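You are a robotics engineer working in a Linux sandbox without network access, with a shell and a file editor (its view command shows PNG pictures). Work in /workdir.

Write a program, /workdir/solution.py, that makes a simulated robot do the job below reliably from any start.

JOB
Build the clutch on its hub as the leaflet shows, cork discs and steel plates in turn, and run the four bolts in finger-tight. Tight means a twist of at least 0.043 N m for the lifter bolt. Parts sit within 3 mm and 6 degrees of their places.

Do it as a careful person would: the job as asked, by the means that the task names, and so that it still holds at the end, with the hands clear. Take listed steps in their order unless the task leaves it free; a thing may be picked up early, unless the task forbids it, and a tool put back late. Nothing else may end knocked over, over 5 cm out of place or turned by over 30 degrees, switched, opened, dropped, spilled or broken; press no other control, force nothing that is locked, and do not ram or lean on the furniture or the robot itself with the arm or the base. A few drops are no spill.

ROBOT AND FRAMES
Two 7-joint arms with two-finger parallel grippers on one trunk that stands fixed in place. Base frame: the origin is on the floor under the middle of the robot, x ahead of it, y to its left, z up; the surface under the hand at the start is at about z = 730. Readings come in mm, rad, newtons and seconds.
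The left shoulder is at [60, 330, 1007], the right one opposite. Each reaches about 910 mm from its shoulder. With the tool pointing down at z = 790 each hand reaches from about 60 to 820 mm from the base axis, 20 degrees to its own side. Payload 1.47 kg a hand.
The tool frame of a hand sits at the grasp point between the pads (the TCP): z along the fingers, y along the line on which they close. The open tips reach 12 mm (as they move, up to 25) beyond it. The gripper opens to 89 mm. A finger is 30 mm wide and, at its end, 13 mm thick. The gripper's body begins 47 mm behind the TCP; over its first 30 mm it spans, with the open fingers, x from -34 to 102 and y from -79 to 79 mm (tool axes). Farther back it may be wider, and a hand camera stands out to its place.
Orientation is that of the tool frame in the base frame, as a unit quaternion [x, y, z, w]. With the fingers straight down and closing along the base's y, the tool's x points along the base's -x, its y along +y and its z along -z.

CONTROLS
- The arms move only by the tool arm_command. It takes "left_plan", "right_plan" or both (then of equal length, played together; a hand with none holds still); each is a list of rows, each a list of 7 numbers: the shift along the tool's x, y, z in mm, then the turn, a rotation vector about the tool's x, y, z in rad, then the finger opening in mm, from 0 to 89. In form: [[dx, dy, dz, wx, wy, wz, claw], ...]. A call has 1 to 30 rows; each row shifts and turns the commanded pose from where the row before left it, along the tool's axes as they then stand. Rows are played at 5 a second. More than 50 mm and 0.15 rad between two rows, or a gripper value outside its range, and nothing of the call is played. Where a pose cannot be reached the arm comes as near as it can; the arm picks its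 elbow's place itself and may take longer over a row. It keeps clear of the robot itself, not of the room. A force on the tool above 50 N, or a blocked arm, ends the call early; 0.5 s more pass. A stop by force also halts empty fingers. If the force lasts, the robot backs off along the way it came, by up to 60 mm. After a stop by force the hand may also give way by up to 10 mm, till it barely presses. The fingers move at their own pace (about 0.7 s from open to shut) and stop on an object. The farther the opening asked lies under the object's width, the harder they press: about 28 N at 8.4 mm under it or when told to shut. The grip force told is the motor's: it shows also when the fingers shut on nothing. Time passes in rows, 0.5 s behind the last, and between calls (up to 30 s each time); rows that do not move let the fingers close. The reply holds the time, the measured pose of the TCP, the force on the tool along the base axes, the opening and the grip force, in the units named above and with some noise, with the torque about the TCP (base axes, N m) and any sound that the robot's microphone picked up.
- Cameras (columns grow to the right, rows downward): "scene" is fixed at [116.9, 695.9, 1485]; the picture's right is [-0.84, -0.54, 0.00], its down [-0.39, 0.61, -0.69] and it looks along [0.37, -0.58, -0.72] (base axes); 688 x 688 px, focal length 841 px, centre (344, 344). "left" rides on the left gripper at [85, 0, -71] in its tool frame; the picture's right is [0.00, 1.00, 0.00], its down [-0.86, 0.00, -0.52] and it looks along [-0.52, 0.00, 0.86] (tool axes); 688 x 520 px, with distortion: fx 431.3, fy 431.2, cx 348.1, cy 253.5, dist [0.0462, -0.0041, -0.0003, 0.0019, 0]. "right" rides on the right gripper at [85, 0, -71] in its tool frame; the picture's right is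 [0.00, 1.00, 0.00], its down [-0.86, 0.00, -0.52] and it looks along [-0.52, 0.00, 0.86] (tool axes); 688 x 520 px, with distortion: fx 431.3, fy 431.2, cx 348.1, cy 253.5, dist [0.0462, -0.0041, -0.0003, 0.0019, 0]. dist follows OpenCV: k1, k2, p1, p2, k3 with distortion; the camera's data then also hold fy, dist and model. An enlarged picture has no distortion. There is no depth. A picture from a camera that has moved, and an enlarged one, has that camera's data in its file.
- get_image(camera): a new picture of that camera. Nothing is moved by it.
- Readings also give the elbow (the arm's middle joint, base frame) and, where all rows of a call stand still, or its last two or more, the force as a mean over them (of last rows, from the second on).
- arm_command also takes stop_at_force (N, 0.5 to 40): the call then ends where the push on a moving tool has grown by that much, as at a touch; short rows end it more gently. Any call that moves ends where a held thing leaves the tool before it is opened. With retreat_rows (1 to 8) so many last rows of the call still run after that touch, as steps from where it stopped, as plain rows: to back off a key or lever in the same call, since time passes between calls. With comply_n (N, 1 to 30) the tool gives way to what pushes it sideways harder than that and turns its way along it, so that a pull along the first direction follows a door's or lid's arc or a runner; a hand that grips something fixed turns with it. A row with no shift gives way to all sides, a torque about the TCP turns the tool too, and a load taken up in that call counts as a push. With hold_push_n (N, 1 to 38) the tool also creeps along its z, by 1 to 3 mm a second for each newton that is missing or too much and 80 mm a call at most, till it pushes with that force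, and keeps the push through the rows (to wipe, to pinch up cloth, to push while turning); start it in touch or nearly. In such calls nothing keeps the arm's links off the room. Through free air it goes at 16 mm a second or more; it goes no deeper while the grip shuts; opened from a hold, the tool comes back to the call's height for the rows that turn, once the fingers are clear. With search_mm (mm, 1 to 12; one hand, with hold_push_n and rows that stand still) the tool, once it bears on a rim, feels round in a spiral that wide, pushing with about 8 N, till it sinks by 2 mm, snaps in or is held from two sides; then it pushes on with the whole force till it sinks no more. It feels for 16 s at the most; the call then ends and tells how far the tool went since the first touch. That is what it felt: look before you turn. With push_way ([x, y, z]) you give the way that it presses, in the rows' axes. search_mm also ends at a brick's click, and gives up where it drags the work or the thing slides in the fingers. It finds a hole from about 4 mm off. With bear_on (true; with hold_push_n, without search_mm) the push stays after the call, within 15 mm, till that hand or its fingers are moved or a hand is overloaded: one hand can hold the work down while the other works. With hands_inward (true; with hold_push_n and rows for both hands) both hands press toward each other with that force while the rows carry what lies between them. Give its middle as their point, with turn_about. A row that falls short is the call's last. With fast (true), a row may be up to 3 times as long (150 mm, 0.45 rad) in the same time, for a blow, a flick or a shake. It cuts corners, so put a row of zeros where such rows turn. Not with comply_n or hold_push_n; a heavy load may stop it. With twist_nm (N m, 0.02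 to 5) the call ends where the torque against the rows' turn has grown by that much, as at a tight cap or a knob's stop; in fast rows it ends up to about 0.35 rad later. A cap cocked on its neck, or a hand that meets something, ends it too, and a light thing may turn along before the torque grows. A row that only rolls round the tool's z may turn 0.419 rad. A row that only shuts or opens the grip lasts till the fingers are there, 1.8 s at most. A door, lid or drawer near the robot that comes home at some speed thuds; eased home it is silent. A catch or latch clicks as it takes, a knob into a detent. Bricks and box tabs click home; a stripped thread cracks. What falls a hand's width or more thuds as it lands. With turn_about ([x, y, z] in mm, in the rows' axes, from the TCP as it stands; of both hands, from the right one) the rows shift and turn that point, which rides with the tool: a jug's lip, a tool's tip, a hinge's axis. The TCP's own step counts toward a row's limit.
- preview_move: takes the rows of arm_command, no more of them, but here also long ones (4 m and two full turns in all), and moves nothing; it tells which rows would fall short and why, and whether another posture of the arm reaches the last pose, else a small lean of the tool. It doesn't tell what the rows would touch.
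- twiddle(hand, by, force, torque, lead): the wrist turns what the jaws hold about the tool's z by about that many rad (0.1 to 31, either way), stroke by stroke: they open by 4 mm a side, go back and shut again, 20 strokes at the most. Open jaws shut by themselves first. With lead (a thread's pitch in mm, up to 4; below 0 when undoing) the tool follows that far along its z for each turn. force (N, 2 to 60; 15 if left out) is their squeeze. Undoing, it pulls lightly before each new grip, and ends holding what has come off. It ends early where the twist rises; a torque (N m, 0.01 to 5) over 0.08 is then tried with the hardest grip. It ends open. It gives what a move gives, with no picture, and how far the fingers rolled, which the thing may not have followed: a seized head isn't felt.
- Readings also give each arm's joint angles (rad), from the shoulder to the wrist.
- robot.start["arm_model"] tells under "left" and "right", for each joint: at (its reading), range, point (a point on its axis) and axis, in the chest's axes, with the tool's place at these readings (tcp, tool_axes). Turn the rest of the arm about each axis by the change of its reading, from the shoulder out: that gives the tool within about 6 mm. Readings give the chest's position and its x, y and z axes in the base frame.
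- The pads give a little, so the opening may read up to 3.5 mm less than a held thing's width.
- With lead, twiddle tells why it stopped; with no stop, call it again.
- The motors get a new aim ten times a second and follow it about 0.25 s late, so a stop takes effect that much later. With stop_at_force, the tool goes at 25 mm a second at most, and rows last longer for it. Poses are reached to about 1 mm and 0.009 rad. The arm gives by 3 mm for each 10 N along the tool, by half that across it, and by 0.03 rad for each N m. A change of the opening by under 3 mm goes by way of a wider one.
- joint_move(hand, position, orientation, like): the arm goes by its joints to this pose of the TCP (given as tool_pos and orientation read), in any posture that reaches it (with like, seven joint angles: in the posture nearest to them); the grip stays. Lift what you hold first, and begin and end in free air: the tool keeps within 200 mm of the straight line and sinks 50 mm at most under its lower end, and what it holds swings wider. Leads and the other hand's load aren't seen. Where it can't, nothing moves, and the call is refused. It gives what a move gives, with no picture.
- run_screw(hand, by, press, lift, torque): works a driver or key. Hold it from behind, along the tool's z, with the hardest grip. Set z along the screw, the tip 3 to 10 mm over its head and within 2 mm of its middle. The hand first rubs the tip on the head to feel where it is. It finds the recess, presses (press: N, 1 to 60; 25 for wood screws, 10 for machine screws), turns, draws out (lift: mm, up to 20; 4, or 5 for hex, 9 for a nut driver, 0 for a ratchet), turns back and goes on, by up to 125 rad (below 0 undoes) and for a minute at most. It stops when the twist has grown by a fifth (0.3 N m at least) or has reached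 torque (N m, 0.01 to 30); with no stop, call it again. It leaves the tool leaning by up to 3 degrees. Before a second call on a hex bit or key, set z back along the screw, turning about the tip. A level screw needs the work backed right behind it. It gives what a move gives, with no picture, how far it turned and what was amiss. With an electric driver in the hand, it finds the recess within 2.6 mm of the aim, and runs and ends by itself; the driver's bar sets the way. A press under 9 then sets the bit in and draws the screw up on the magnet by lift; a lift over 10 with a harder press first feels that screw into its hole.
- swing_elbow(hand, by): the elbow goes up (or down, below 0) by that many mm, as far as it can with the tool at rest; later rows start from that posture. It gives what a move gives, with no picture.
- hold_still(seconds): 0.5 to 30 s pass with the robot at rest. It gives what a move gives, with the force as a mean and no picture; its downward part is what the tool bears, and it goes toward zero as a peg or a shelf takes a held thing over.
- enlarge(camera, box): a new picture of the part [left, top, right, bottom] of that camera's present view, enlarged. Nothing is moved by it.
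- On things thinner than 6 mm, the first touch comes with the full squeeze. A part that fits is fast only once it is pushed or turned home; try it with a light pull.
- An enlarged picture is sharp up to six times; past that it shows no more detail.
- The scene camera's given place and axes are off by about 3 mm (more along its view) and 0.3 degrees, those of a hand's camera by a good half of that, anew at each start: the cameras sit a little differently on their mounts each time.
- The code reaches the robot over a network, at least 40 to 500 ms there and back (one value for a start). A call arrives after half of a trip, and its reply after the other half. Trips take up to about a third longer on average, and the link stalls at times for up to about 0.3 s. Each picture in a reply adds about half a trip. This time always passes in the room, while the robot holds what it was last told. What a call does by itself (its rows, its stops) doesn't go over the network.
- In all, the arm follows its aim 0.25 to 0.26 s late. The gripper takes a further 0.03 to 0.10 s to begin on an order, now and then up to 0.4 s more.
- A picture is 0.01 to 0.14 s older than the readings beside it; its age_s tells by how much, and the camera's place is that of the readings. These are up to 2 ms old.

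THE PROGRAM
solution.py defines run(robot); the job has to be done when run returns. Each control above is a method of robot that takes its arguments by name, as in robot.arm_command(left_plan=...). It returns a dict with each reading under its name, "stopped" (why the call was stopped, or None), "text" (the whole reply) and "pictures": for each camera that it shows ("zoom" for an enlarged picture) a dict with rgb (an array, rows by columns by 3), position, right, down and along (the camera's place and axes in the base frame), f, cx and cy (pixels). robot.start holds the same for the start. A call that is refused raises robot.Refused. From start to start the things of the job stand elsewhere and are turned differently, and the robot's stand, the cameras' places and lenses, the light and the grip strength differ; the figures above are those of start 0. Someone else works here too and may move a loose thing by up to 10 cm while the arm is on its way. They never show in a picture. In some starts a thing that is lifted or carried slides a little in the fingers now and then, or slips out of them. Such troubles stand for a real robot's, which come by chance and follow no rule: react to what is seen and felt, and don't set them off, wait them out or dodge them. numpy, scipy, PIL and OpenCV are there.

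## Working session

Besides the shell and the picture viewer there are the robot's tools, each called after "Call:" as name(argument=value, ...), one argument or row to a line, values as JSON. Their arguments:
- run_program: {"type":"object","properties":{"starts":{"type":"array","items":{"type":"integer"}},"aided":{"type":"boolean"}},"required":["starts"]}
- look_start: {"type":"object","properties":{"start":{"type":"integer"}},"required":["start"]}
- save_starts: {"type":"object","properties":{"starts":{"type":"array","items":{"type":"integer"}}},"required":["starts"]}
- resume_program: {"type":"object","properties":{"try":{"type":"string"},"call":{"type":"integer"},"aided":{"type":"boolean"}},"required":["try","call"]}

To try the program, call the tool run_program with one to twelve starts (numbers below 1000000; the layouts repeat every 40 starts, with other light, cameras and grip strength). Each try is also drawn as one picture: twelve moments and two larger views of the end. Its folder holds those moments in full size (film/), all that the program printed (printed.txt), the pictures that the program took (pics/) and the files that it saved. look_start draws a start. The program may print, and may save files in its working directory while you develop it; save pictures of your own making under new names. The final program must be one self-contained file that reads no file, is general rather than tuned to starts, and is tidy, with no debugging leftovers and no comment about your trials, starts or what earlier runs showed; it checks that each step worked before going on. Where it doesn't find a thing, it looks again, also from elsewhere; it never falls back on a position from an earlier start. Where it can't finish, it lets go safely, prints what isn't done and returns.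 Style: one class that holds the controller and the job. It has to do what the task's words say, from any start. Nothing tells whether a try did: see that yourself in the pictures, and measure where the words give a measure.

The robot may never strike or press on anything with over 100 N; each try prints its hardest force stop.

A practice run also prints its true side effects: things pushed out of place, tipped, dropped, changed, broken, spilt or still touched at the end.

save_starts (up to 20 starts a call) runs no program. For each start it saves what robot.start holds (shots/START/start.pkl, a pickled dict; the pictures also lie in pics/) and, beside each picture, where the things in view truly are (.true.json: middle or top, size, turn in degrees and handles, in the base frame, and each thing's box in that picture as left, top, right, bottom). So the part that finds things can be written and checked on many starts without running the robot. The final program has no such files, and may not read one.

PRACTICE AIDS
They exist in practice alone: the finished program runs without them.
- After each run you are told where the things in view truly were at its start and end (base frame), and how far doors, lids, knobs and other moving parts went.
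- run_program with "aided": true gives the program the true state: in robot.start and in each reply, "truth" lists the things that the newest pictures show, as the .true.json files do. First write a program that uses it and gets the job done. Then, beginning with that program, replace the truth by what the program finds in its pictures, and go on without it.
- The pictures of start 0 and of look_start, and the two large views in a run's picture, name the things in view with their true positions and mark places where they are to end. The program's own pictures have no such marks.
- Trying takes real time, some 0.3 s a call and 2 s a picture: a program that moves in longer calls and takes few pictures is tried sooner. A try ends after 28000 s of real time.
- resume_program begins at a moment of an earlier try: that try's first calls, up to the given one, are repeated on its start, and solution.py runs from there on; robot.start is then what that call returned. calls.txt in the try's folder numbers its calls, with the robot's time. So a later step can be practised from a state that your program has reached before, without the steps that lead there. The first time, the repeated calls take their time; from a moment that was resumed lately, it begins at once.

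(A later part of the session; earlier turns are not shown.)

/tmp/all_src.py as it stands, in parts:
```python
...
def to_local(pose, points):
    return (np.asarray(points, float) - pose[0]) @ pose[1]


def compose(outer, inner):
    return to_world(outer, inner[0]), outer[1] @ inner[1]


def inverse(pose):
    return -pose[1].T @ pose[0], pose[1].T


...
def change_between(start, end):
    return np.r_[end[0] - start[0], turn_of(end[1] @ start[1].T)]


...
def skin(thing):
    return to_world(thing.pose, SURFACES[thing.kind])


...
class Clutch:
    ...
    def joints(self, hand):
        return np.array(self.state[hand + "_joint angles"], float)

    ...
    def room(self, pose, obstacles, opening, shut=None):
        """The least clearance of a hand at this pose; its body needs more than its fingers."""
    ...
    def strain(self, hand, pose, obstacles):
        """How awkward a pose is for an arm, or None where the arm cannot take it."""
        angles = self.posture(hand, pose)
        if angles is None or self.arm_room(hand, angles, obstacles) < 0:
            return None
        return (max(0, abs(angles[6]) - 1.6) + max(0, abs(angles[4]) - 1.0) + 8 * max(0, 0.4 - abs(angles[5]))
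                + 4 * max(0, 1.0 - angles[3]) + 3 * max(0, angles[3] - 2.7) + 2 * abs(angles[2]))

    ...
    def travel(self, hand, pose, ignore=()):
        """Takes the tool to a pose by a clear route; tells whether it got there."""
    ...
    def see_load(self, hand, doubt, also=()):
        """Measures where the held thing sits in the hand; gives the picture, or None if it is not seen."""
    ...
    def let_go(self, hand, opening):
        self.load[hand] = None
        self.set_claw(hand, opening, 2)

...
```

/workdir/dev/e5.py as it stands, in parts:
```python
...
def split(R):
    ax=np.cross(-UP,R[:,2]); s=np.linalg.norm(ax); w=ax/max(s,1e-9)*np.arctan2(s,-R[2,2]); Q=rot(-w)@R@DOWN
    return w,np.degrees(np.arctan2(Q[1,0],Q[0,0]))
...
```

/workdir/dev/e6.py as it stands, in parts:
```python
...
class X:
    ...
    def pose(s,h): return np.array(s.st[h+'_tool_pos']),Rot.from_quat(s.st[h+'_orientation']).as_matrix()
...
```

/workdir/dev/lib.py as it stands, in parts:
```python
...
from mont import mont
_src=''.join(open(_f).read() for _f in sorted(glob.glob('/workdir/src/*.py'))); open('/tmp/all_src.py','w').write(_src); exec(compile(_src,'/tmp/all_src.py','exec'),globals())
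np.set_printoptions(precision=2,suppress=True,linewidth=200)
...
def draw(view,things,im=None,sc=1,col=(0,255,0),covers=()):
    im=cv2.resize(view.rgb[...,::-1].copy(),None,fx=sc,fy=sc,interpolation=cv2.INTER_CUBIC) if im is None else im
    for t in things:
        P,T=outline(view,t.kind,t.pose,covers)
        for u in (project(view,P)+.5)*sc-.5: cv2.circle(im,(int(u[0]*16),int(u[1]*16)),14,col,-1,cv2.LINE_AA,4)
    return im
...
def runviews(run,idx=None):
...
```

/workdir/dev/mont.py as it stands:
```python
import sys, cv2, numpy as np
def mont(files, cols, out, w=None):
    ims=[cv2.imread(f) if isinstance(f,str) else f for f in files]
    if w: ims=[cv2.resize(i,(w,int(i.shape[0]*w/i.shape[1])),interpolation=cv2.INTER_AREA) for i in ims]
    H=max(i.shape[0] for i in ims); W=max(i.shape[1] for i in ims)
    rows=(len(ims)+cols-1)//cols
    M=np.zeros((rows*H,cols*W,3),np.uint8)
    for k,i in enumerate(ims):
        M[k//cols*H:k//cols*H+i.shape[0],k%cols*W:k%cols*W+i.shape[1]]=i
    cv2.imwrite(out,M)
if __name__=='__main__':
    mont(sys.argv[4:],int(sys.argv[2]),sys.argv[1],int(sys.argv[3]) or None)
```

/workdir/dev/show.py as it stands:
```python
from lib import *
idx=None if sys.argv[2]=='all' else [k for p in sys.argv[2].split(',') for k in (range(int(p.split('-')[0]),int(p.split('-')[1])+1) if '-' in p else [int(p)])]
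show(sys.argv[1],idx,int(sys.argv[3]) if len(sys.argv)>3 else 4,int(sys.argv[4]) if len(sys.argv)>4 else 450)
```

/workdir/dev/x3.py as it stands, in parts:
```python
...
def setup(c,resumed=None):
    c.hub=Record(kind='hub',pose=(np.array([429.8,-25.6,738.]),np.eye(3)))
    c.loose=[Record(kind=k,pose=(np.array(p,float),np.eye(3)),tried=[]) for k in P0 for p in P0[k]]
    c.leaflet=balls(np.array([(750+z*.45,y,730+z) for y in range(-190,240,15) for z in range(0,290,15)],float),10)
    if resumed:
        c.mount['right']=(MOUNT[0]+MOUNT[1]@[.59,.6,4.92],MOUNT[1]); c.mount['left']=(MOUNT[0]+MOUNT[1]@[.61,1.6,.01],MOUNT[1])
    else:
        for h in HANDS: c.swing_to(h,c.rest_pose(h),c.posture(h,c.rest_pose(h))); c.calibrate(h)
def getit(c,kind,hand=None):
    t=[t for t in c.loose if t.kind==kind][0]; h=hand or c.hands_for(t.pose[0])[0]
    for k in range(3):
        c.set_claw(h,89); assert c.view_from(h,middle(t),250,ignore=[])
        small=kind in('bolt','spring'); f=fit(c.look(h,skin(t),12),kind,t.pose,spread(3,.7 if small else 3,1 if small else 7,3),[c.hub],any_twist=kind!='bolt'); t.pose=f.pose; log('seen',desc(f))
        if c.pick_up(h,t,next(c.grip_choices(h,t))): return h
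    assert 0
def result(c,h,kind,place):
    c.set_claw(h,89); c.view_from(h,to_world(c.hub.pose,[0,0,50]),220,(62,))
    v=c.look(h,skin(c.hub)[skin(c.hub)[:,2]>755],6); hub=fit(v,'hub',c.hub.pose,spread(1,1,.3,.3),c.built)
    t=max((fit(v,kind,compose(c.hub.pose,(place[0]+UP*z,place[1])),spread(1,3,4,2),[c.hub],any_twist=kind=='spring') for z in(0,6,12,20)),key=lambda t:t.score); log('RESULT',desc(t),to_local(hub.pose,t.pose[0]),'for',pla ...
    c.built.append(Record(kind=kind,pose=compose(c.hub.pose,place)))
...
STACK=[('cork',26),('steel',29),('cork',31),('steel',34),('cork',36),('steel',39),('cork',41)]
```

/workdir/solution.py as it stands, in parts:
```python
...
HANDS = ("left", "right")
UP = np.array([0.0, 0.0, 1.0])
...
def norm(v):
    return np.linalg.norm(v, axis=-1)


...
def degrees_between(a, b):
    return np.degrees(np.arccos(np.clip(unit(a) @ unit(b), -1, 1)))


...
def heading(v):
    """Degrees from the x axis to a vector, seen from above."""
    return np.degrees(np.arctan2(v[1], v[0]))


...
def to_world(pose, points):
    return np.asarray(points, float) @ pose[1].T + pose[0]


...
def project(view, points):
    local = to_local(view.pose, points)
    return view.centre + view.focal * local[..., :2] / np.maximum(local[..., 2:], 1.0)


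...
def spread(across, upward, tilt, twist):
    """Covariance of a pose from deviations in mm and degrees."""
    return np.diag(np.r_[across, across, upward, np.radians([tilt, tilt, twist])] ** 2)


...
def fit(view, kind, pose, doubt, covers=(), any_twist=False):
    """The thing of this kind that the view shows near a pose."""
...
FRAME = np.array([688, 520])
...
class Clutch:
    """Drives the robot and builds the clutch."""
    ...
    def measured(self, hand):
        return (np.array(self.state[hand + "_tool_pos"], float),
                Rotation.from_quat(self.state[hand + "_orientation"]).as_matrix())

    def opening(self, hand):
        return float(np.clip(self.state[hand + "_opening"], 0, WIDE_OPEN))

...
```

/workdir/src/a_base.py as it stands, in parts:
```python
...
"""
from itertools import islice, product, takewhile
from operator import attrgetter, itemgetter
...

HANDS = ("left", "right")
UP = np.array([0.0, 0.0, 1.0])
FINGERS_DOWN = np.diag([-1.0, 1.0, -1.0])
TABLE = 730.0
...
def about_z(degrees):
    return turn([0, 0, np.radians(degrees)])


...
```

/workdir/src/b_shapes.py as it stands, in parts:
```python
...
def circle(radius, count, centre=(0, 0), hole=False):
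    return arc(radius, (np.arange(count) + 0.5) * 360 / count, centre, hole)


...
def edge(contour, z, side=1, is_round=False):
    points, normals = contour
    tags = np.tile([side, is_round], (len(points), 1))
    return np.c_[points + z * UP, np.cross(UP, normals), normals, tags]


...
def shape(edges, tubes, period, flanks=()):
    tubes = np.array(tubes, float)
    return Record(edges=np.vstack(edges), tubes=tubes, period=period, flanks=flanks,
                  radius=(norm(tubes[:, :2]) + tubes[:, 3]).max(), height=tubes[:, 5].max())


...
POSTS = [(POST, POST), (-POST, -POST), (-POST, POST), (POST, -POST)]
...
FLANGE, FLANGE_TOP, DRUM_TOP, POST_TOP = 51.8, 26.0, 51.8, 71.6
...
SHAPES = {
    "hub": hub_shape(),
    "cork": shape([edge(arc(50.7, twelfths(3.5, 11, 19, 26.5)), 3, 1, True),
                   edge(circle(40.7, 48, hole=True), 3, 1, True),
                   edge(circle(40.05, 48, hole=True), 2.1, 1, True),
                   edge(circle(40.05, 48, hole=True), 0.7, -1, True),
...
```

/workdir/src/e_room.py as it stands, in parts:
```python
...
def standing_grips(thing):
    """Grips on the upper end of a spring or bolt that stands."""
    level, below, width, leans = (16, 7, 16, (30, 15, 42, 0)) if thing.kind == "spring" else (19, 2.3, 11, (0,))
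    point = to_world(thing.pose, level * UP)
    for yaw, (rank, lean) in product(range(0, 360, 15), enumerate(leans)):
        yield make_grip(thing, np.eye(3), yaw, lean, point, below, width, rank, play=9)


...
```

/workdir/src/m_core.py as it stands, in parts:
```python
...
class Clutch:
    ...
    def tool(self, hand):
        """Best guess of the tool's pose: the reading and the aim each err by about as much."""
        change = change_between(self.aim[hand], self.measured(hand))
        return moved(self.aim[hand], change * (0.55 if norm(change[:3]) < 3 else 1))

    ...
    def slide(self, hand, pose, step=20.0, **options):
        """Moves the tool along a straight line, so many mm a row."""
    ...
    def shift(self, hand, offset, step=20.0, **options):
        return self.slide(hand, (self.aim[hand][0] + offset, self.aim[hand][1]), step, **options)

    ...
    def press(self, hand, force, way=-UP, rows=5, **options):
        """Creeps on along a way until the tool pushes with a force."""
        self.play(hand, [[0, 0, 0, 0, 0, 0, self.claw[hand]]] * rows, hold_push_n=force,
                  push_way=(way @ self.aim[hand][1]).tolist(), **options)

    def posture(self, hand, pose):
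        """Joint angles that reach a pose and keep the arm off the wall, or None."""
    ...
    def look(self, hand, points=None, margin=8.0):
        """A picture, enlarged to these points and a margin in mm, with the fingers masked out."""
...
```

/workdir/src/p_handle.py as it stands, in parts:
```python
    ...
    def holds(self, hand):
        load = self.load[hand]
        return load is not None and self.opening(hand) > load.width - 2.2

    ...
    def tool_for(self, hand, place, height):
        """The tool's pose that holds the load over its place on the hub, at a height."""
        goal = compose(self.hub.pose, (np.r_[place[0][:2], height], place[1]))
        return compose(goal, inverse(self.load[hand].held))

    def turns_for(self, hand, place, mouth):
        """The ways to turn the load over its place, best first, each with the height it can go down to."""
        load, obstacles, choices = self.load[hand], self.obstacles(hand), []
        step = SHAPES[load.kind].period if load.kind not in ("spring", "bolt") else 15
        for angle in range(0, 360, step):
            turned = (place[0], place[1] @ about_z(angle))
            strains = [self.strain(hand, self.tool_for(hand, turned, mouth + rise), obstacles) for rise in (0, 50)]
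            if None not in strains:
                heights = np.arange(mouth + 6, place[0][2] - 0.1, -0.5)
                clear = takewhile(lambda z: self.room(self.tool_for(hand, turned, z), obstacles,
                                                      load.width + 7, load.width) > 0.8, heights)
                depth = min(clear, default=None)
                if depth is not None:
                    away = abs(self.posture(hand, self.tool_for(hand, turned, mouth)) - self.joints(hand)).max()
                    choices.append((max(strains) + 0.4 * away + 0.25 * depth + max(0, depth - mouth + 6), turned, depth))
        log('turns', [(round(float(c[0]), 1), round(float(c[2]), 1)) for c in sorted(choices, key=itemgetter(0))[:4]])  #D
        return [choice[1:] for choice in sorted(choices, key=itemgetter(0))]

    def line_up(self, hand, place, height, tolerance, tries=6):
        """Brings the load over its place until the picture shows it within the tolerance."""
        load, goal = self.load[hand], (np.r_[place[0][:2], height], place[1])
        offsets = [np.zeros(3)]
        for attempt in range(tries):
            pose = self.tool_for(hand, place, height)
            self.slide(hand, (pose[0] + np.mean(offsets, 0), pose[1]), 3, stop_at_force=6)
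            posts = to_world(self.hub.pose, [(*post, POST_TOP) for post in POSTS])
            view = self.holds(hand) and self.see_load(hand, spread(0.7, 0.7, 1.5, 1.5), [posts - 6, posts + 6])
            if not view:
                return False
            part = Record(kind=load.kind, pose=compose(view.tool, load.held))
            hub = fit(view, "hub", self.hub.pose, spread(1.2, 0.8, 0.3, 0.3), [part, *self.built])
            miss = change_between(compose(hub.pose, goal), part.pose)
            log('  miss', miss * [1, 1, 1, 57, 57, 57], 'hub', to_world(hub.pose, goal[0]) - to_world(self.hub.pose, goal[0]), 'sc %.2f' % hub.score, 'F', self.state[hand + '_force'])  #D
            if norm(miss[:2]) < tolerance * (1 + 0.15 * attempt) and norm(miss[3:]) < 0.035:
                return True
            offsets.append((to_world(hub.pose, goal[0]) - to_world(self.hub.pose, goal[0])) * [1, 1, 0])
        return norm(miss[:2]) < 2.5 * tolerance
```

```bash
cd /workdir/dev; python3 show.py 029 60,63,66 3 640; tail -3 ../runs/029_start0/calls.txt
```

```text
231 300.8 s enlarge
232 301.6 s arm_command
233 301.7 s enlarge
```

View /workdir/view/a.png

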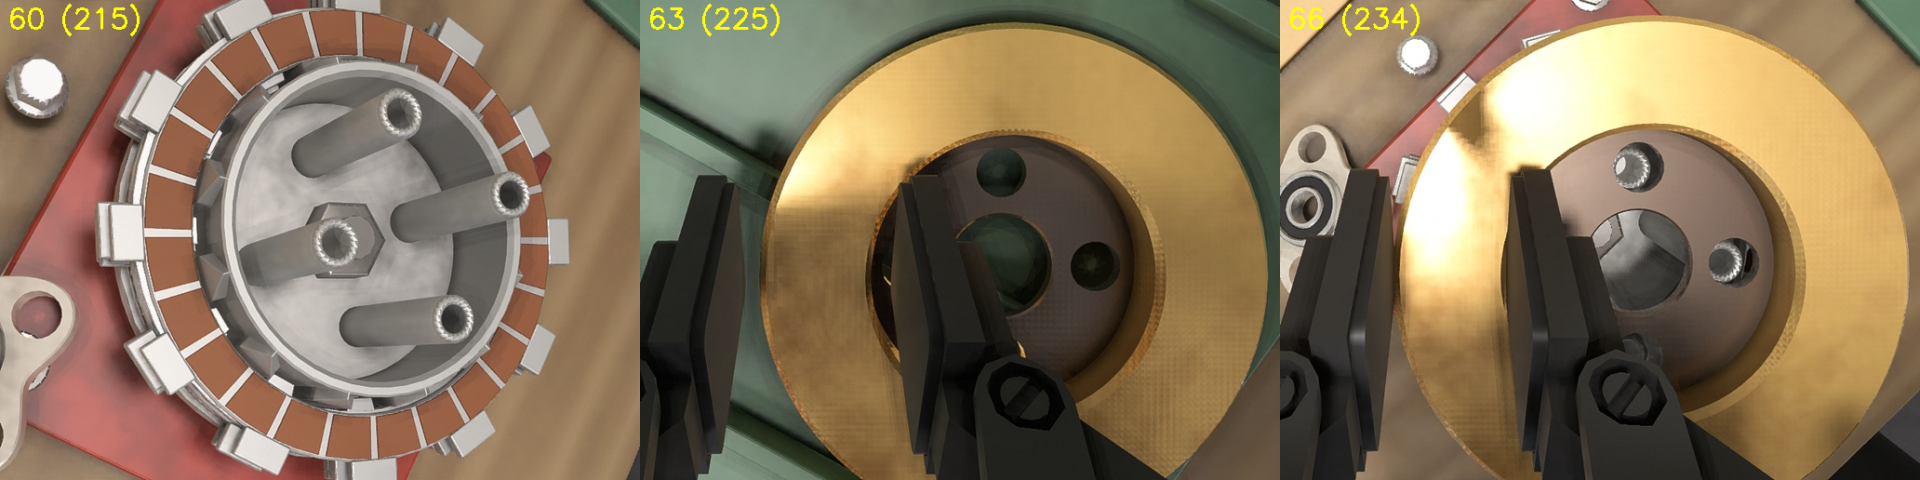

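```bash
cd /workdir && cat > dev/hooks.py <<'EOF'


# ---- development hooks (not part of the final program)
import pickle as _pk, os as _os, time as _time
np.set_printoptions(precision=2, suppress=True, linewidth=200, legacy='1.25')
_LOG = open('log.txt', 'a', buffering=1) if _os.path.basename(_os.getcwd()) not in ('dev', 'workdir') else None
_N = [0, 0]
RESUME = None
def log(*a):
    print('[%d/%d]' % tuple(_N), *a, file=_LOG)
def desc(t): return '%s %s tilt %.1f yaw %.1f sc %.2f' % (t.kind, t.pose[0], degrees_between(t.pose[1][:, 2], UP), heading(t.pose[1][:, 0]), t.score)
def _hook():
    call, picture, init = Clutch.call, Clutch.picture, Clutch.__init__
    last = [None]
    def call2(self, control, **k):
        if last[0] not in (None, 'enlarge'):
            with open('states.pk', 'ab') as f: _pk.dump((_N[0], _pk.dumps({a: b for a, b in self.__dict__.items() if a not in ('robot', 'state', 'views')})), f)
        r = call(self, control, **k); _N[0] += 1; last[0] = control
        if r.get('stopped'): log(control, 'STOP', r['stopped'].split(';')[0].split('(the readings')[0][:110].replace('the force on the tool changed by as much as was asked', 'touch'))
        if control == 'joint_move':
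            q = np.array(r[k['hand'] + '_joint angles'])
            if abs(q - k['like']).max() > 0.3: log('JOINTS DIFFER', np.degrees(q).round(), 'asked', np.degrees(k['like']).round(), r[k['hand'] + '_tool_pos'], r[k['hand'] + '_elbow'])
        if control == 'twiddle' or 'search_mm' in k: log(' | '.join(l for l in r['text'].split('\n') if not l.startswith(('left', 'right', 'chest', 't:')))[:420])
        return r
    def picture2(self, hand, box=(0, 0, *FRAME)):
        v = picture(self, hand, box); _N[1] += 1
        d = dict(png=cv2.imencode('.jpg', v.rgb[..., ::-1], [1, 97, cv2.IMWRITE_JPEG_SAMPLING_FACTOR, cv2.IMWRITE_JPEG_SAMPLING_FACTOR_444])[1], pose=v.pose, tool=v.tool, focal=v.focal, centre=v.centre, hand=hand, opening=self.opening(hand), n=tuple(_N), aim=self.aim[hand], measured=self.measured(hand), q=self.state[hand + '_joint angles'], truth=self.state.get('truth'))
        with open('views.pk', 'ab') as f: _pk.dump(d, f)
        return v
    def init2(self, robot):
        if 'arm_model' not in robot.start: robot.start['arm_model'] = _pk.load(open('/workdir/runs/007_start0/arm.pkl', 'rb'))
        init(self, robot)
        if RESUME:
            _N[0] = RESUME[1]; path = '/workdir/runs/%s/states.pk' % RESUME[0]
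            if _os.path.exists(path):
                with open(path, 'rb') as f:
                    while True:
                        n, d = _pk.load(f)
                        if n == RESUME[1]: self.__dict__.update(_pk.loads(d)); break
                for h in HANDS:
                    if norm(self.aim[h][0] - self.measured(h)[0]) > 3: self.aim[h] = self.measured(h)
    Clutch.call, Clutch.picture, Clutch.__init__ = call2, picture2, init2
_hook()
EOF
cat > dev/build.py <<'EOF'
import glob,sys,re
src=''.join(open(f).read() for f in sorted(glob.glob('/workdir/src/*.py')))
if sys.argv[1:]==['final']:
    src=''.join(l for l in src.splitlines(True) if not l.rstrip().endswith('#D'))
else:
    src+=open('/workdir/dev/hooks.py').read()
    for a in sys.argv[1:]:
        if ':' in a: src=src.replace('RESUME = None','RESUME = (%r, %s)'%tuple(a.split(':')))
        else: src+='\n\n'+open(f'/workdir/dev/{a}.py').read()
open('/workdir/solution.py','w').write(src); compile(src,'solution.py','exec'); print(len(src.splitlines()),'lines')
EOF
python3 - <<'EOF'
s=open('/workdir/src/b_shapes.py').read()
s=s.replace('''    "cork": shape(''','''    "posts": shape([edge(circle(3.15, 20, p, hole=True), POST_TOP) for p in POSTS],
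                   [(*p, 0, 5, 30, POST_TOP) for p in POSTS], 90),
    "cork": shape(''')
open('/workdir/src/b_shapes.py','w').write(s)
EOF
cd dev; cat > q.py <<'EOF'
from lib import *
V=runviews('029',[60,66,65]); hub=(np.array([429.8,-25.6,738.]),np.eye(3)); ims=[]
for i,v in V.items():
    t=fit(v,'posts',hub,spread(1,.5,.2,.2)); print(desc(t))
    P=project(v,to_world(hub,[(*p,POST_TOP) for p in POSTS])); im=draw(v,[t],sc=3)
    for u in P[:4]:
        x,y=(u*3).astype(int)
        if 120<x<im.shape[1]-120 and 120<y<im.shape[0]-120: ims.append(im[y-120:y+120,x-120:x+120])
mont(ims,6,'/workdir/view/a.png',300)
EOF
python3 q.py
```

```text
posts [429.3  -25.54 738.2 ] tilt 0.0 yaw 0.0 sc 0.78
posts [429.67 -24.76 738.07] tilt 0.0 yaw -0.0 sc 0.71
posts [429.25 -24.5  738.14] tilt 0.1 yaw -0.0 sc 0.72
```

View /workdir/view/a.png

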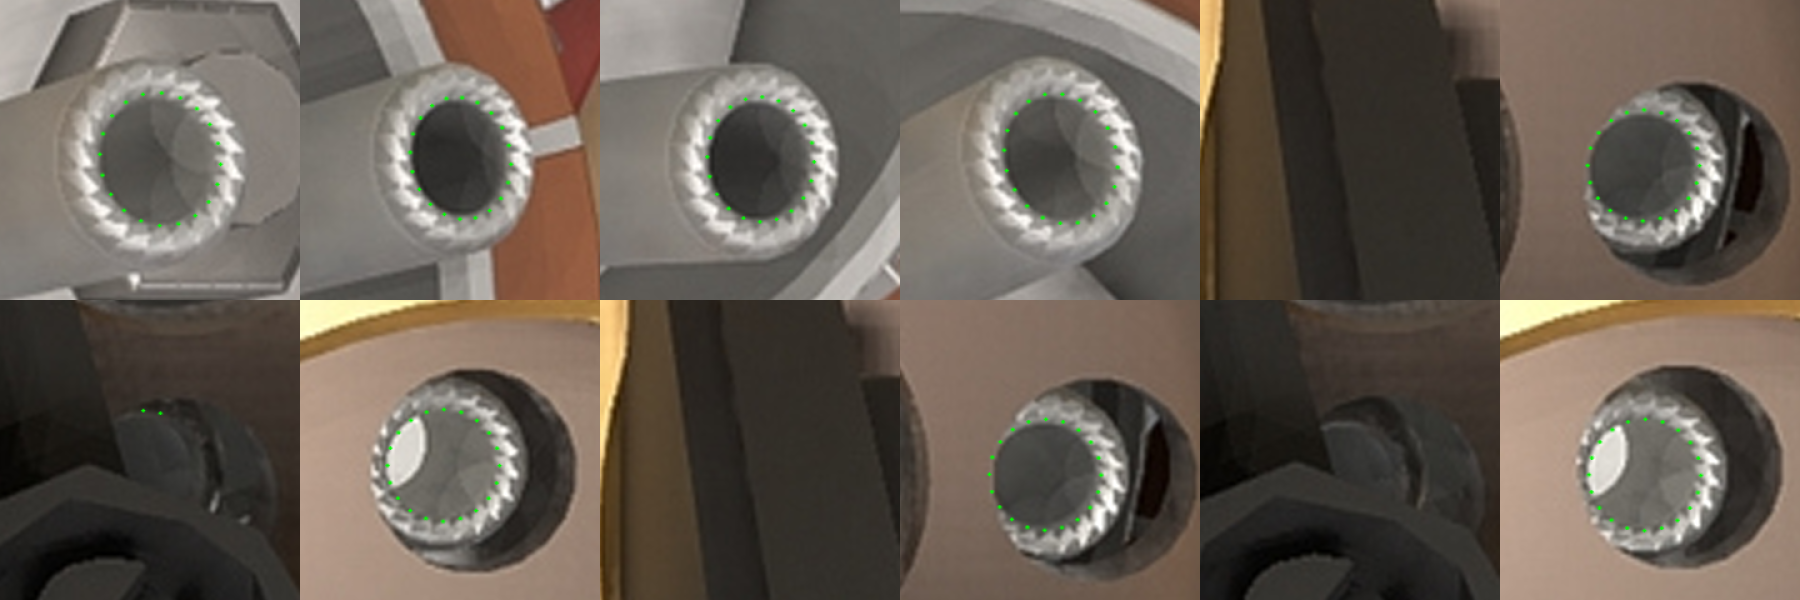

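```bash
cd /workdir && cat > dev/x5.py <<'EOF'
def run(robot):
    c=Clutch(robot); setup(c,True); h='right'; c.claw[h]=0.
    c.loose=[t for t in c.loose if t.kind in('bolt','spring','star')]
    c.built=[Record(kind=k,pose=compose(c.hub.pose,(UP*z,np.eye(3)))) for k,z in STACK]
    g=Record(kind='gold',pose=compose(c.hub.pose,(UP*73.6,np.eye(3)))); v=c.look(h,skin(g),3); g=fit(v,'gold',g.pose,spread(1,1,1,1)); log(desc(g))
    c.load[h]=Record(kind='gold',held=compose(inverse(v.tool),g.pose),width=c.opening(h))
    def see(tag):
        v=c.see_load(h,spread(.5,.5,1,1)); p=fit(v,'posts',c.hub.pose,spread(1,.3,.2,.3)); part=compose(v.tool,c.load[h].held)
        log(tag,'part in hub',to_local(p.pose,part[0]),'%.2f'%p.score,'aim',to_local(c.hub.pose,compose(c.aim[h],c.load[h].held)[0]),'meas',to_local(c.hub.pose,compose(c.measured(h),c.load[h].held)[0]),'F',c.state[h+'_force'])
    see('start'); c.shift(h,UP*2); see('up2')
    for d in (.01,.01,.01,.1,.1,.1,.3,.3,.3):
        c.shift(h,-UP*d); see('dz %.2f'%d)
    for d in (.1,.1,.3,.3,-.3,-.3):
        c.shift(h,np.array([d,0,0])); see('dx %.2f'%d)
    for k in range(4):
        c.press(h,1.5,rows=1); see('press')
    for k in range(3):
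        c.press(h,3,rows=5); see('press')
    c.let_go(h,c.opening(h)+6); c.shift(h,UP*25); result(c,h,'gold',(UP*43.3,np.eye(3)))
EOF
python3 dev/build.py x3 x5 029_start0:232
```

```text
1203 lines
```

Call:
resume_program(
  try="029_start0",
  call=232,
)

```text
start 0: the program ran to its end; ended at 332 s after 53 calls; force stops 0; side effects: none; picture: runs/030_start0/film.png
truly, at the start (base frame, mm): cork clutch disc middle [474.0, 383.0, 744.0], turned 106.0 degrees; steel clutch plate middle [481.0, -411.0, 741.0], turned -176.0 degrees; cork clutch disc middle [396.0, 196.0, 744.0], turned 178.0 degrees; steel clutch plate middle [370.0, -107.0, 738.0], turned -40.0 degrees; cork clutch disc middle [597.0, 355.0, 741.0], turned -44.0 degrees; steel clutch plate middle [563.0, -309.0, 741.0], turned -100.0 degrees; cork clutch disc middle [503.0, 240.0, 744.0], turned -172.0 degrees; gold pressure plate middle [418.0, -262.0, 749.0], turned 74.0 degrees; blue coil spring middle [515.0, -84.0, 741.0], turned -16.0 degrees; blue coil spring middle [641.0, -110.0, 747.0], turned 123.0 degrees; blue coil spring middle [672.0, 117.0, 741.0], turned -106.0 degrees; blue coil spring middle [618.0, 57.0, 747.0], turned -165.0 degrees; star plate middle [493.0, 38.0, 743.0], turned 93.0 degrees; lifter bolt middle [718.0, -96.0, 741.0], turned 109.0 degrees; lifter bolt middle [332.0, 49.0, 741.0], turned 38.0 degrees; lifter bolt middle [709.0, -281.0, 741.0], turned 83.0 degrees
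truly, at the end (base frame, mm): cork clutch disc middle [430.0, -25.0, 775.0], turned 0.0 degrees; steel clutch plate middle [430.0, -24.0, 773.0], turned -89.0 degrees; cork clutch disc middle [430.0, -25.0, 766.0], turned 91.0 degrees; steel clutch plate middle [430.0, -26.0, 778.0], turned -31.0 degrees; cork clutch disc middle [431.0, -25.0, 780.0], turned -90.0 degrees; steel clutch plate middle [430.0, -25.0, 769.0], turned -29.0 degrees; cork clutch disc middle [430.0, -25.0, 771.0], turned -151.0 degrees; gold pressure plate middle [431.0, -25.0, 788.0], turned 91.0 degrees; blue coil spring middle [515.0, -84.0, 741.0], turned -16.0 degrees; blue coil spring middle [641.0, -110.0, 747.0], turned 123.0 degrees; blue coil spring middle [672.0, 117.0, 741.0], turned -106.0 degrees; blue coil spring middle [618.0, 57.0, 747.0], turned -165.0 degrees; star plate middle [493.0, 38.0, 743.0], turned 93.0 degrees; lifter bolt middle [718.0, -96.0, 741.0], turned 109.0 degrees; lifter bolt middle [332.0, 49.0, 741.0], turned 38.0 degrees; lifter bolt middle [504.0, -25.0, 741.0], turned 7.0 degrees
```

```bash
cd /workdir && grep -v "  load" runs/030_start0/log.txt | cut -c1-170
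```

```text
[233/1] gold [428.25 -25.11 812.46] tilt 0.1 yaw -0.3 sc 0.73
[234/2] start part in hub [ 0.81  0.55 74.41] 0.65 aim [-1.56  0.48 74.51] meas [-1.56  0.48 74.51] F [0.3, 0.0, -0.3]
[236/3] up2 part in hub [ 0.77  1.17 75.17] 0.36 aim [-1.56  0.48 76.51] meas [-1.16  1.98 74.21] F [0.1, 0.3, -1.1]
[238/4] dz 0.01 part in hub [ 0.95  0.81 75.18] 0.41 aim [-1.56  0.49 76.51] meas [-0.96  1.59 74.22] F [0.1, 0.3, -1.6]
[240/5] dz 0.01 part in hub [ 0.84  0.82 75.12] 0.41 aim [-1.56  0.49 76.5 ] meas [-1.06  1.59 74.12] F [-0.8, 0.0, -0.8]
[242/6] dz 0.01 part in hub [ 0.9   0.32 75.11] 0.39 aim [-1.56  0.49 76.49] meas [-0.96  1.59 74.12] F [0.2, 0.3, -0.9]
[244/7] dz 0.10 part in hub [ 0.83  1.02 75.07] 0.42 aim [-1.57  0.49 76.37] meas [-0.97  1.59 74.1 ] F [1.0, -0.4, -1.6]
[246/8] dz 0.10 part in hub [ 0.76  0.8  75.02] 0.40 aim [-1.56  0.49 76.28] meas [-1.06  1.59 74.11] F [0.1, 0.8, -1.7]
[248/9] dz 0.10 part in hub [ 0.17  0.38 75.6 ] 0.36 aim [-1.57  0.49 76.18] meas [-1.57  1.19 75.21] F [0.7, -0.2, -1.1]
[250/10] dz 0.30 part in hub [-0.76  0.31 75.3 ] 0.53 aim [-1.57  0.49 75.89] meas [-1.77  1.09 74.92] F [-0.1, -0.2, -0.6]
[252/11] dz 0.30 part in hub [ 0.36  0.69 74.57] 0.42 aim [-1.56  0.5  75.59] meas [-1.16  1.4  73.82] F [-0.6, 0.2, -1.8]
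[254/12] dz 0.30 part in hub [ 0.57  0.7  74.52] 0.37 aim [-1.57  0.5  75.29] meas [-1.27  1.5  74.02] F [-0.1, 0.9, -1.3]
[256/13] dx 0.10 part in hub [ 0.63  0.81 74.46] 0.38 aim [-1.47  0.5  75.29] meas [-1.27  1.5  73.92] F [0.6, -0.3, -0.9]
[258/14] dx 0.10 part in hub [ 0.52  0.79 74.47] 0.38 aim [-1.37  0.5  75.29] meas [-1.27  1.5  73.92] F [1.3, -0.1, -0.7]
[260/15] dx 0.30 part in hub [ 0.1   0.31 72.5 ] 0.89 aim [-1.07  0.49 75.27] meas [ 0.13  1.09 72.5 ] F [-0.2, 0.1, -0.8]
[262/16] dx 0.30 part in hub [ 1.1  -0.33 74.07] 0.65 aim [-0.78  0.5  75.29] meas [ 0.12 -0.   73.12] F [1.2, -0.6, -0.7]
[264/17] dx -0.30 part in hub [ 0.36  0.75 74.49] 0.63 aim [-1.07  0.51 75.3 ] meas [-0.57  1.01 73.93] F [0.4, -0.5, -0.7]
[266/18] dx -0.30 part in hub [ 0.47  0.57 74.48] 0.66 aim [-1.38  0.5  75.29] meas [-0.38  0.8  73.92] F [0.5, 0.7, -0.1]
[268/19] press part in hub [ 0.31  0.47 73.85] 0.77 aim [-0.38  0.8  73.91] meas [-0.38  0.8  73.91] F [0.6, -1.0, -1.0]
[270/20] press part in hub [-1.1   0.78 72.45] 0.68 aim [-0.57  2.1  72.41] meas [-0.57  2.1  72.41] F [-0.6, 0.6, -1.6]
[272/21] press part in hub [-0.68  0.74 72.38] 0.72 aim [-0.17  2.   72.4 ] meas [-0.17  2.   72.4 ] F [0.4, -0.2, 0.2]
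[274/22] press part in hub [-0.54  0.57 71.05] 0.81 aim [-0.97  0.6  71.08] meas [-0.97  0.6  71.08] F [0.0, -0.5, -1.1]
[276/23] press part in hub [ 0.1   0.45 65.48] 0.72 aim [-0.63  0.62 65.55] meas [-0.63  0.62 65.55] F [-0.3, 0.0, -0.8]
[278/24] press part in hub [ 0.17  0.68 65.43] 0.74 aim [-0.54  0.91 65.44] meas [-0.54  0.91 65.44] F [-1.3, -1.3, 3.2]
[280/25] press part in hub [ 0.17  0.67 65.42] 0.75 aim [-0.54  0.91 65.44] meas [-0.54  0.91 65.44] F [0.1, -0.2, 3.0]
[283/25] travel right 1 [429.48  43.37 905.96] [ 54.  33.  -0.  81. -18.  90.  82.]
[285/26] RESULT gold [430.02 -25.26 780.26] tilt 0.1 yaw 0.6 sc 0.72 [ 0.4   0.03 41.77] for [ 0.   0.  43.3]
```

```bash
cd /workdir && python3 - <<'EOF'
s=open('src/p_handle.py').read()
a=s.index('    def turns_for')
s=s[:a]+'''    def turns_for(self, hand, place, mouth):
        """The ways to turn the load over its place, best first, each with the height it can go down to."""
        load, obstacles, choices = self.load[hand], self.obstacles(hand), []
        heights = np.arange(mouth + 6, max(place[0][2], mouth - 12), -0.5)
        for angle in range(0, 360, SHAPES[load.kind].period if load.kind not in SLIM else 15):
            turned = (place[0], place[1] @ about_z(angle))
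            strains = [self.strain(hand, self.tool_for(hand, turned, mouth + rise), obstacles) for rise in (0, 50)]
            if None in strains:
                continue
            clear = bisect(heights, False, key=lambda z: self.room(self.tool_for(hand, turned, z), obstacles,
                                                                   load.width + 7, load.width) < 0.8)
            if clear:
                depth = heights[clear - 1]
                away = abs(self.posture(hand, self.tool_for(hand, turned, mouth)) - self.joints(hand)).max()
                choices.append((max(strains) + 0.4 * away + 0.25 * depth + max(0, depth - mouth + 6), turned, depth))
        log('turns', [(round(float(c[0]), 1), round(float(c[2]), 1)) for c in sorted(choices, key=itemgetter(0))[:4]])  #D
        return [choice[1:] for choice in sorted(choices, key=itemgetter(0))]

    def hub_in(self, view, part):
        """The hub's pose as this view shows it, from whatever lies nearest to the part's place."""
        if part.kind in RINGS:
            return fit(view, "hub", self.hub.pose, spread(1.2, 0.8, 0.3, 0.3), [part, *self.built])
        bolts = [thing for thing in (part, *self.built) if thing.kind == "bolt"]
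        if part.kind != "bolt":
            return fit(view, "posts", self.hub.pose, spread(1.2, 0.5, 0.05, 0.3))
        star = next(thing for thing in self.built if thing.kind == "star")
        found = fit(view, "star", star.pose, spread(1.2, 0.5, 0.5, 0.5), bolts)
        under = to_world(found.pose, to_local(star.pose, to_world(self.hub.pose, POST_TOP * UP)))
        return Record(pose=(under - POST_TOP * self.hub.pose[1][:, 2], self.hub.pose[1]), score=found.score)

    def line_up(self, hand, place, height, tolerance, tries=6):
        """Brings the load over its place until the picture shows it within the tolerance."""
        load, goal = self.load[hand], (np.r_[place[0][:2], height], place[1])
        posts = to_world(self.hub.pose, [(*post, POST_TOP) for post in POSTS])
        offsets = [np.zeros(3)]
        for attempt in range(tries):
            pose = self.tool_for(hand, place, height)
            self.slide(hand, (pose[0] + np.mean(offsets[-3:], 0), pose[1]), 3, stop_at_force=6)
            view = self.holds(hand) and self.see_load(hand, spread(0.7, 0.7, 1.5, 1.5), [posts - 7, posts + 7])
            if not view:
                return False
            part = Record(kind=load.kind, pose=compose(view.tool, load.held))
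            hub = self.hub_in(view, part)
            miss = change_between(compose(hub.pose, goal), part.pose)
            log('  miss', miss * [1, 1, 1, 57, 57, 57], 'hub', to_world(hub.pose, goal[0]) - to_world(self.hub.pose, goal[0]), 'sc %.2f' % hub.score, 'F', self.state[hand + '_force'])  #D
            if norm(miss[:2]) < tolerance * (1 + 0.15 * attempt) and norm(miss[3:]) < 0.04:
                return True
            asked = to_world(self.aim[hand], load.held[0]) - to_world(self.hub.pose, goal[0])
            offsets.append((asked - miss[:3]) * [1, 1, 0])
        return norm(miss[:2]) < 2.5 * tolerance

    def sink(self, hand, way_down, enough):
        """Lowers the load onto the posts; tells whether it went down far enough."""
        start = self.tool(hand)[0][2]
        if not self.shift(hand, -way_down * UP, 1.2, stop_at_force=3.5) and start - self.tool(hand)[0][2] < enough:
            self.press(hand, 5, rows=2, search_mm=2.5)
        log('  sank %.1f of %.1f' % (start - self.tool(hand)[0][2], way_down), self.state[hand + '_force'])  #D
        return start - self.tool(hand)[0][2] >= enough

    def put_on(self, hand, place):
        """Sets the load onto the hub and lets it go there; tells whether it came to that."""
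        kind = self.load[hand].kind
        mouth = DRUM_TOP if kind in RINGS else POST_TOP
        over = {"cork": 0.7, "steel": 0.7, "bolt": 5}.get(kind, 2)
        for turned, depth in self.turns_for(hand, place, mouth)[:4]:
            height = max(depth, mouth + over)
            if self.travel(hand, self.tool_for(hand, turned, height + 14)):
                break
        else:
            return False
        for _ in range(3):
            if not self.line_up(hand, turned, height, 0.9 if kind in RINGS else 0.7):
                return False
            if kind in RINGS or self.sink(hand, height - depth, height - max(depth + 1, mouth - 2.5)):
                return True
            self.shift(hand, 6 * UP, 3)
        return False
'''
open('src/p_handle.py','w').write(s)
s=open('src/a_base.py').read()
s=s.replace("from itertools import islice, product, takewhile","from bisect import bisect\nfrom itertools import islice, product")
s=s.replace('HANDS = ("left", "right")\n','HANDS = ("left", "right")\nRINGS, SLIM = ("cork", "steel"), ("spring", "bolt")\n')
open('src/a_base.py','w').write(s)
s=open('src/b_shapes.py').read()
s=s.replace("edge(circle(3.15, 20, p, hole=True), POST_TOP) for p in POSTS],\n                   [","edge(circle(3.15, 24, p, hole=True), POST_TOP) for p in POSTS],\n                   [")
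open('src/b_shapes.py','w').write(s)
s=open('src/e_room.py').read()
s=s.replace('else (19, 2.3, 11, (0,))','else (19, 3.3, 11, (0,))')
open('src/e_room.py','w').write(s)
EOF
python3 --version
cat > dev/x5.py <<'EOF'
def run(robot):
    c=Clutch(robot); c.built.append(Record(kind='gold',pose=compose(c.hub.pose,(UP*42.8,np.eye(3)))))
    for k,kind in enumerate(['spring']*4+['star']):
        h=getit(c,kind); place=(np.array([*POSTS[k],46.5]) if k<4 else UP*68.5,np.eye(3))
        log('PUT',c.put_on(h,place)); c.let_go(h,c.opening(h)+7); c.shift(h,UP*25,5); result(c,h,kind,place)
    h=getit(c,'bolt'); place=(np.array([*POSTS[0],57.6]),np.eye(3)); log('PUT',c.put_on(h,place)); c.look(h,skin(c.built[-1]),12)
EOF
python3 dev/build.py x3 x5 030_start0:283
```

```text
Python 3.13.15
1232 lines
```

Call:
resume_program(
  try="030_start0",
  call=283,
)

```text
start 0: the program crashed; ended at 491 s after 118 calls; force stops 0; side effects: none; picture: runs/031_start0/film.png
truly, at the start (base frame, mm): cork clutch disc middle [474.0, 383.0, 744.0], turned 106.0 degrees; steel clutch plate middle [481.0, -411.0, 741.0], turned -176.0 degrees; cork clutch disc middle [396.0, 196.0, 744.0], turned 178.0 degrees; steel clutch plate middle [370.0, -107.0, 738.0], turned -40.0 degrees; cork clutch disc middle [597.0, 355.0, 741.0], turned -44.0 degrees; steel clutch plate middle [563.0, -309.0, 741.0], turned -100.0 degrees; cork clutch disc middle [503.0, 240.0, 744.0], turned -172.0 degrees; gold pressure plate middle [418.0, -262.0, 749.0], turned 74.0 degrees; blue coil spring middle [515.0, -84.0, 741.0], turned -16.0 degrees; blue coil spring middle [641.0, -110.0, 747.0], turned 123.0 degrees; blue coil spring middle [672.0, 117.0, 741.0], turned -106.0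 degrees; blue coil spring middle [618.0, 57.0, 747.0], turned -165.0 degrees; star plate middle [493.0, 38.0, 743.0], turned 93.0 degrees; lifter bolt middle [718.0, -96.0, 741.0], turned 109.0 degrees; lifter bolt middle [332.0, 49.0, 741.0], turned 38.0 degrees; lifter bolt middle [709.0, -281.0, 741.0], turned 83.0 degrees
truly, at the end (base frame, mm): cork clutch disc middle [430.0, -25.0, 775.0], turned 0.0 degrees; steel clutch plate middle [430.0, -24.0, 773.0], turned -89.0 degrees; cork clutch disc middle [430.0, -25.0, 766.0], turned 91.0 degrees; steel clutch plate middle [430.0, -26.0, 778.0], turned -31.0 degrees; cork clutch disc middle [431.0, -25.0, 780.0], turned -90.0 degrees; steel clutch plate middle [430.0, -25.0, 769.0], turned -29.0 degrees; cork clutch disc middle [430.0, -25.0, 771.0], turned -151.0 degrees; gold pressure plate middle [430.0, -25.0, 788.0], turned 90.0 degrees; blue coil spring middle [445.0, -10.0, 795.0], turned -16.0 degrees; blue coil spring middle [416.0, -10.0, 795.0], turned 174.0 degrees; blue coil spring middle [444.0, -41.0, 795.0], turned -135.0 degrees; blue coil spring middle [415.0, -39.0, 795.0], turned -176.0 degrees; star plate middle [493.0, 38.0, 743.0], turned 93.0 degrees; lifter bolt middle [718.0, -96.0, 741.0], turned 109.0 degrees; lifter bolt middle [332.0, 49.0, 741.0], turned 38.0 degrees; peg board middle [600.0, -25.0, 737.0], turned -90.0 degrees
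Traceback (most recent call last):
  File "solution.py", line 1230, in run
    h=getit(c,kind); place=(np.array([*POSTS[k],46.5]) if k<4 else UP*68.5,np.eye(3))
  File "solution.py", line 1213, in getit
    assert 0
           ^
AssertionError
```

```bash
cd /workdir && grep -v -E "travel (left|right)|again" runs/031_start0/log.txt | cut -c1-170
```

```text
[286/1] seen spring [514.37 -82.67 729.92] tilt 0.3 yaw -135.0 sc 0.79
[286/1] grip right spring cost 0.5 room 6.6 at [514.38 -82.58 745.91] below 7 width 16 z [-0.    0.5  -0.87] of 44
[292/3]   close in [-0.26  0.68 -0.24] depth 7.2 of 7.0 aside 0.3 push 0.4
[293/3]   shut 16.1 27.7 [0.7, -0.7, 0.4]
[295/4]   load sc 0.75 slid [ 0.04 -0.25 -0.09 -0.02 -0.58 -0.  ] opening 16.1 27.8
[295/4] turns [(15.3, 60.1), (15.4, 60.1), (15.5, 60.1), (15.6, 60.1)]
[299/5]   load sc 0.75 slid [ 0.07 -0.03  0.05  0.14  0.14  0.08] opening 16.1 27.6
[299/5]   miss [ 0.47 -0.65 -0.42  0.18  0.15 -0.03] hub [-0.19  0.46 -0.09] sc 0.53 F [0.4, 0.5, -0.4]
[301/6]   load sc 0.76 slid [-0.14 -0.   -0.11 -0.03  0.31 -0.03] opening 16.1 28.1
[301/6]   miss [ 0.5  -0.81 -0.35  0.42  0.02  0.04] hub [-0.21  0.56  0.04] sc 0.59 F [-0.2, 0.0, 0.3]
[303/7]   load sc 0.76 slid [ 0.1  -0.01  0.17  0.1  -0.24  0.05] opening 16.1 28.3
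[303/7]   miss [ 0.47  0.49 -0.8  -0.2   0.01  0.03] hub [ 0.    0.32 -0.03] sc 0.57 F [-0.1, 0.2, -0.6]
[304/7]   sank 12.9 of 13.5 [0.6, 0.1, -0.7]
[304/7] PUT True
[309/8] RESULT spring [444.95 -11.1  786.89] tilt 0.6 yaw -15.0 sc 0.80 [15.82 14.31 47.92] for [14.85 14.85 46.5 ]
[313/9] seen spring [618.48  57.96 735.9 ] tilt 0.2 yaw 135.0 sc 0.80
[313/9] grip left spring cost 0.0 room 33.4 at [618.43  57.98 751.9 ] below 7 width 16 z [ 0.48  0.13 -0.87] of 79
[319/11]   close in [1.62 0.19 0.76] depth 6.2 of 7.0 aside 0.2 push -0.2
[320/11]   shut 15.9 27.8 [-0.2, -0.2, 1.3]
[322/12]   load sc 0.84 slid [-0.39  0.21 -0.12 -0.03 -1.24 -0.13] opening 15.9 27.3
[322/12] turns [(15.3, 60.1), (15.5, 60.1), (15.6, 60.1), (15.8, 60.1)]
[326/13]   load sc 0.78 slid [-0.09  0.11 -0.03 -0.41 -0.18 -0.24] opening 15.9 28.2
[326/13]   miss [-1.65  0.17 -0.32 -0.42  0.33  0.07] hub [0.13 0.34 0.26] sc 0.63 F [0.0, 0.1, -0.3]
[328/14]   load sc 0.79 slid [-0.03 -0.22  0.    0.48 -0.01  0.3 ] opening 15.9 28.1
[328/14]   miss [-0.62 -0.09  0.04  0.49 -0.    0.07] hub [0.87 0.67 0.07] sc 0.63 F [-0.4, 0.2, -0.1]
[329/14]   sank 14.7 of 13.5 [0.2, 0.3, -1.0]
[329/14] PUT True
[334/15] RESULT spring [415.66 -40.27 788.02] tilt 3.3 yaw -15.0 sc 0.64 [-15.22 -15.62  49.03] for [-14.85 -14.85  46.5 ]
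[338/16] seen spring [ 640.85 -109.8   735.96] tilt 0.4 yaw 120.0 sc 0.79
[338/16] grip right spring cost 0.0 room 33.5 at [ 640.94 -109.74  751.96] below 7 width 16 z [ 0.25  0.43 -0.87] of 78
[343/18]   close in [-0.53 -0.59 -0.25] depth 7.2 of 7.0 aside 0.2 push -0.3
[344/18]   shut 15.5 28.3 [0.2, 0.5, 0.9]
[346/19]   load sc 0.69 slid [-1.13 -0.14  0.79  0.05 -7.36 -0.07] opening 15.5 27.4
[346/19] turns [(15.8, 60.1), (15.9, 60.1), (15.9, 60.1), (16.1, 60.1)]
[350/20]   load sc 0.68 slid [ 0.07 -0.11  0.15 -0.25  0.54 -0.19] opening 15.5 27.8
[350/20]   miss [-0.03 -0.53 -0.13  0.54 -0.23 -0.12] hub [ 0.05  0.52 -0.02] sc 0.56 F [0.7, 0.3, -0.4]
[351/20] arm_command STOP stopped in row 12 (right hand): touch
[351/20]   sank 13.6 of 13.5 [0.4, 0.2, 0.4]
[351/20] PUT True
[356/21] RESULT spring [415.54 -10.85 781.48] tilt 2.4 yaw 30.0 sc 0.74 [-15.05  14.88  42.96] for [-14.85  14.85  46.5 ]
[360/22] seen spring [672.56 116.91 730.05] tilt 0.4 yaw 150.0 sc 0.74
[360/22] grip left spring cost 0.0 room 27.1 at [672.53 117.01 746.05] below 7 width 16 z [ 0.25 -0.43 -0.87] of 69
[365/24]   close in [ 0.01 -0.2   0.4 ] depth 6.6 of 7.0 aside 0.1 push -0.6
[366/24]   shut 15.6 27.9 [0.7, 0.6, -0.2]
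[368/25]   load sc 0.73 slid [-0.31  0.02 -0.05 -0.85 -2.46 -0.48] opening 15.6 28.1
[368/25] turns [(15.3, 60.1), (15.5, 60.1), (15.7, 60.1), (15.9, 60.1)]
[372/26]   load sc 0.83 slid [-0.01 -0.09  0.06  1.01  1.67  0.59] opening 15.6 27.7
[372/26]   miss [ 0.25 -0.23 -0.53 -1.6  -1.04  0.12] hub [0.02 0.7  0.1 ] sc 0.57 F [0.1, -0.7, -0.6]
[373/26] arm_command STOP stopped in row 5 (left hand): touch
[374/26]   sank 27.4 of 13.5 [0.6, -0.4, 0.3]
[374/26] PUT True
[379/27] RESULT spring [444.72 -40.26 783.54] tilt 0.4 yaw 165.0 sc 0.77 [ 14.41 -15.32  45.08] for [ 14.85 -14.85  46.5 ]
[382/28] seen star [494.01  37.67 737.98] tilt 2.8 yaw 2.6 sc 0.35
[382/28] grip left star cost 1.9 room 3.2 at [493.93  37.77 740.48] below 2.0 width 59.6 z [ 0.03 -0.04 -1.  ] of 3
[390/30] seen star [494.67  38.21 736.53] tilt 1.3 yaw 1.7 sc 0.37
[390/30] grip left star cost 5.0 room 4.3 at [494.66  38.27 739.02] below 2.0 width 59.6 z [ 0.   -0.02 -1.  ] of 3
[397/32] seen star [493.46  38.75 736.4 ] tilt 3.9 yaw 2.4 sc 0.37
[397/32] grip left star cost 9.0 room 4.5 at [493.61  38.81 738.89] below 2.0 width 59.6 z [-0.06 -0.03 -1.  ] of 3
```

```bash
cd /workdir/dev; cat > q.py <<'EOF'
from lib import *
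V=runviews('031',[27,28,29,30]); hub=Record(kind='hub',pose=(np.array([429.8,-25.6,738.]),np.eye(3))); ims=[V[27].rgb[...,::-1]]
for i in (28,29):
    v=V[i]
    t=fit(v,'star',(np.array([493,38,739.]),np.eye(3)),spread(3,3,7,3),[hub],any_twist=True); print(desc(t)); ims.append(draw(v,[t]))
    for tilt in (10,14,20):
        t=fit(v,'star',(np.array([493,38,739.]),np.eye(3)),spread(3,3,tilt,3),[hub],any_twist=True); print(desc(t))
    ims.append(draw(v,[t]))
mont(ims,3,'/workdir/view/a.png',600)
EOF
python3 q.py
```

```text
star [491.69  38.04 736.53] tilt 16.9 yaw 2.0 sc 0.40
star [491.38  37.39 738.63] tilt 23.1 yaw 2.8 sc 0.73
star [494.2   38.02 738.39] tilt 13.9 yaw 1.8 sc 0.34
star [493.08  37.88 739.05] tilt 13.0 yaw 3.4 sc 0.43
star [491.52  37.57 739.35] tilt 23.3 yaw 3.1 sc 0.76
star [491.52  37.57 739.36] tilt 23.4 yaw 3.0 sc 0.76
star [491.52  37.56 739.35] tilt 23.5 yaw 3.0 sc 0.76
star [491.51  37.56 739.34] tilt 23.5 yaw 3.0 sc 0.76
```

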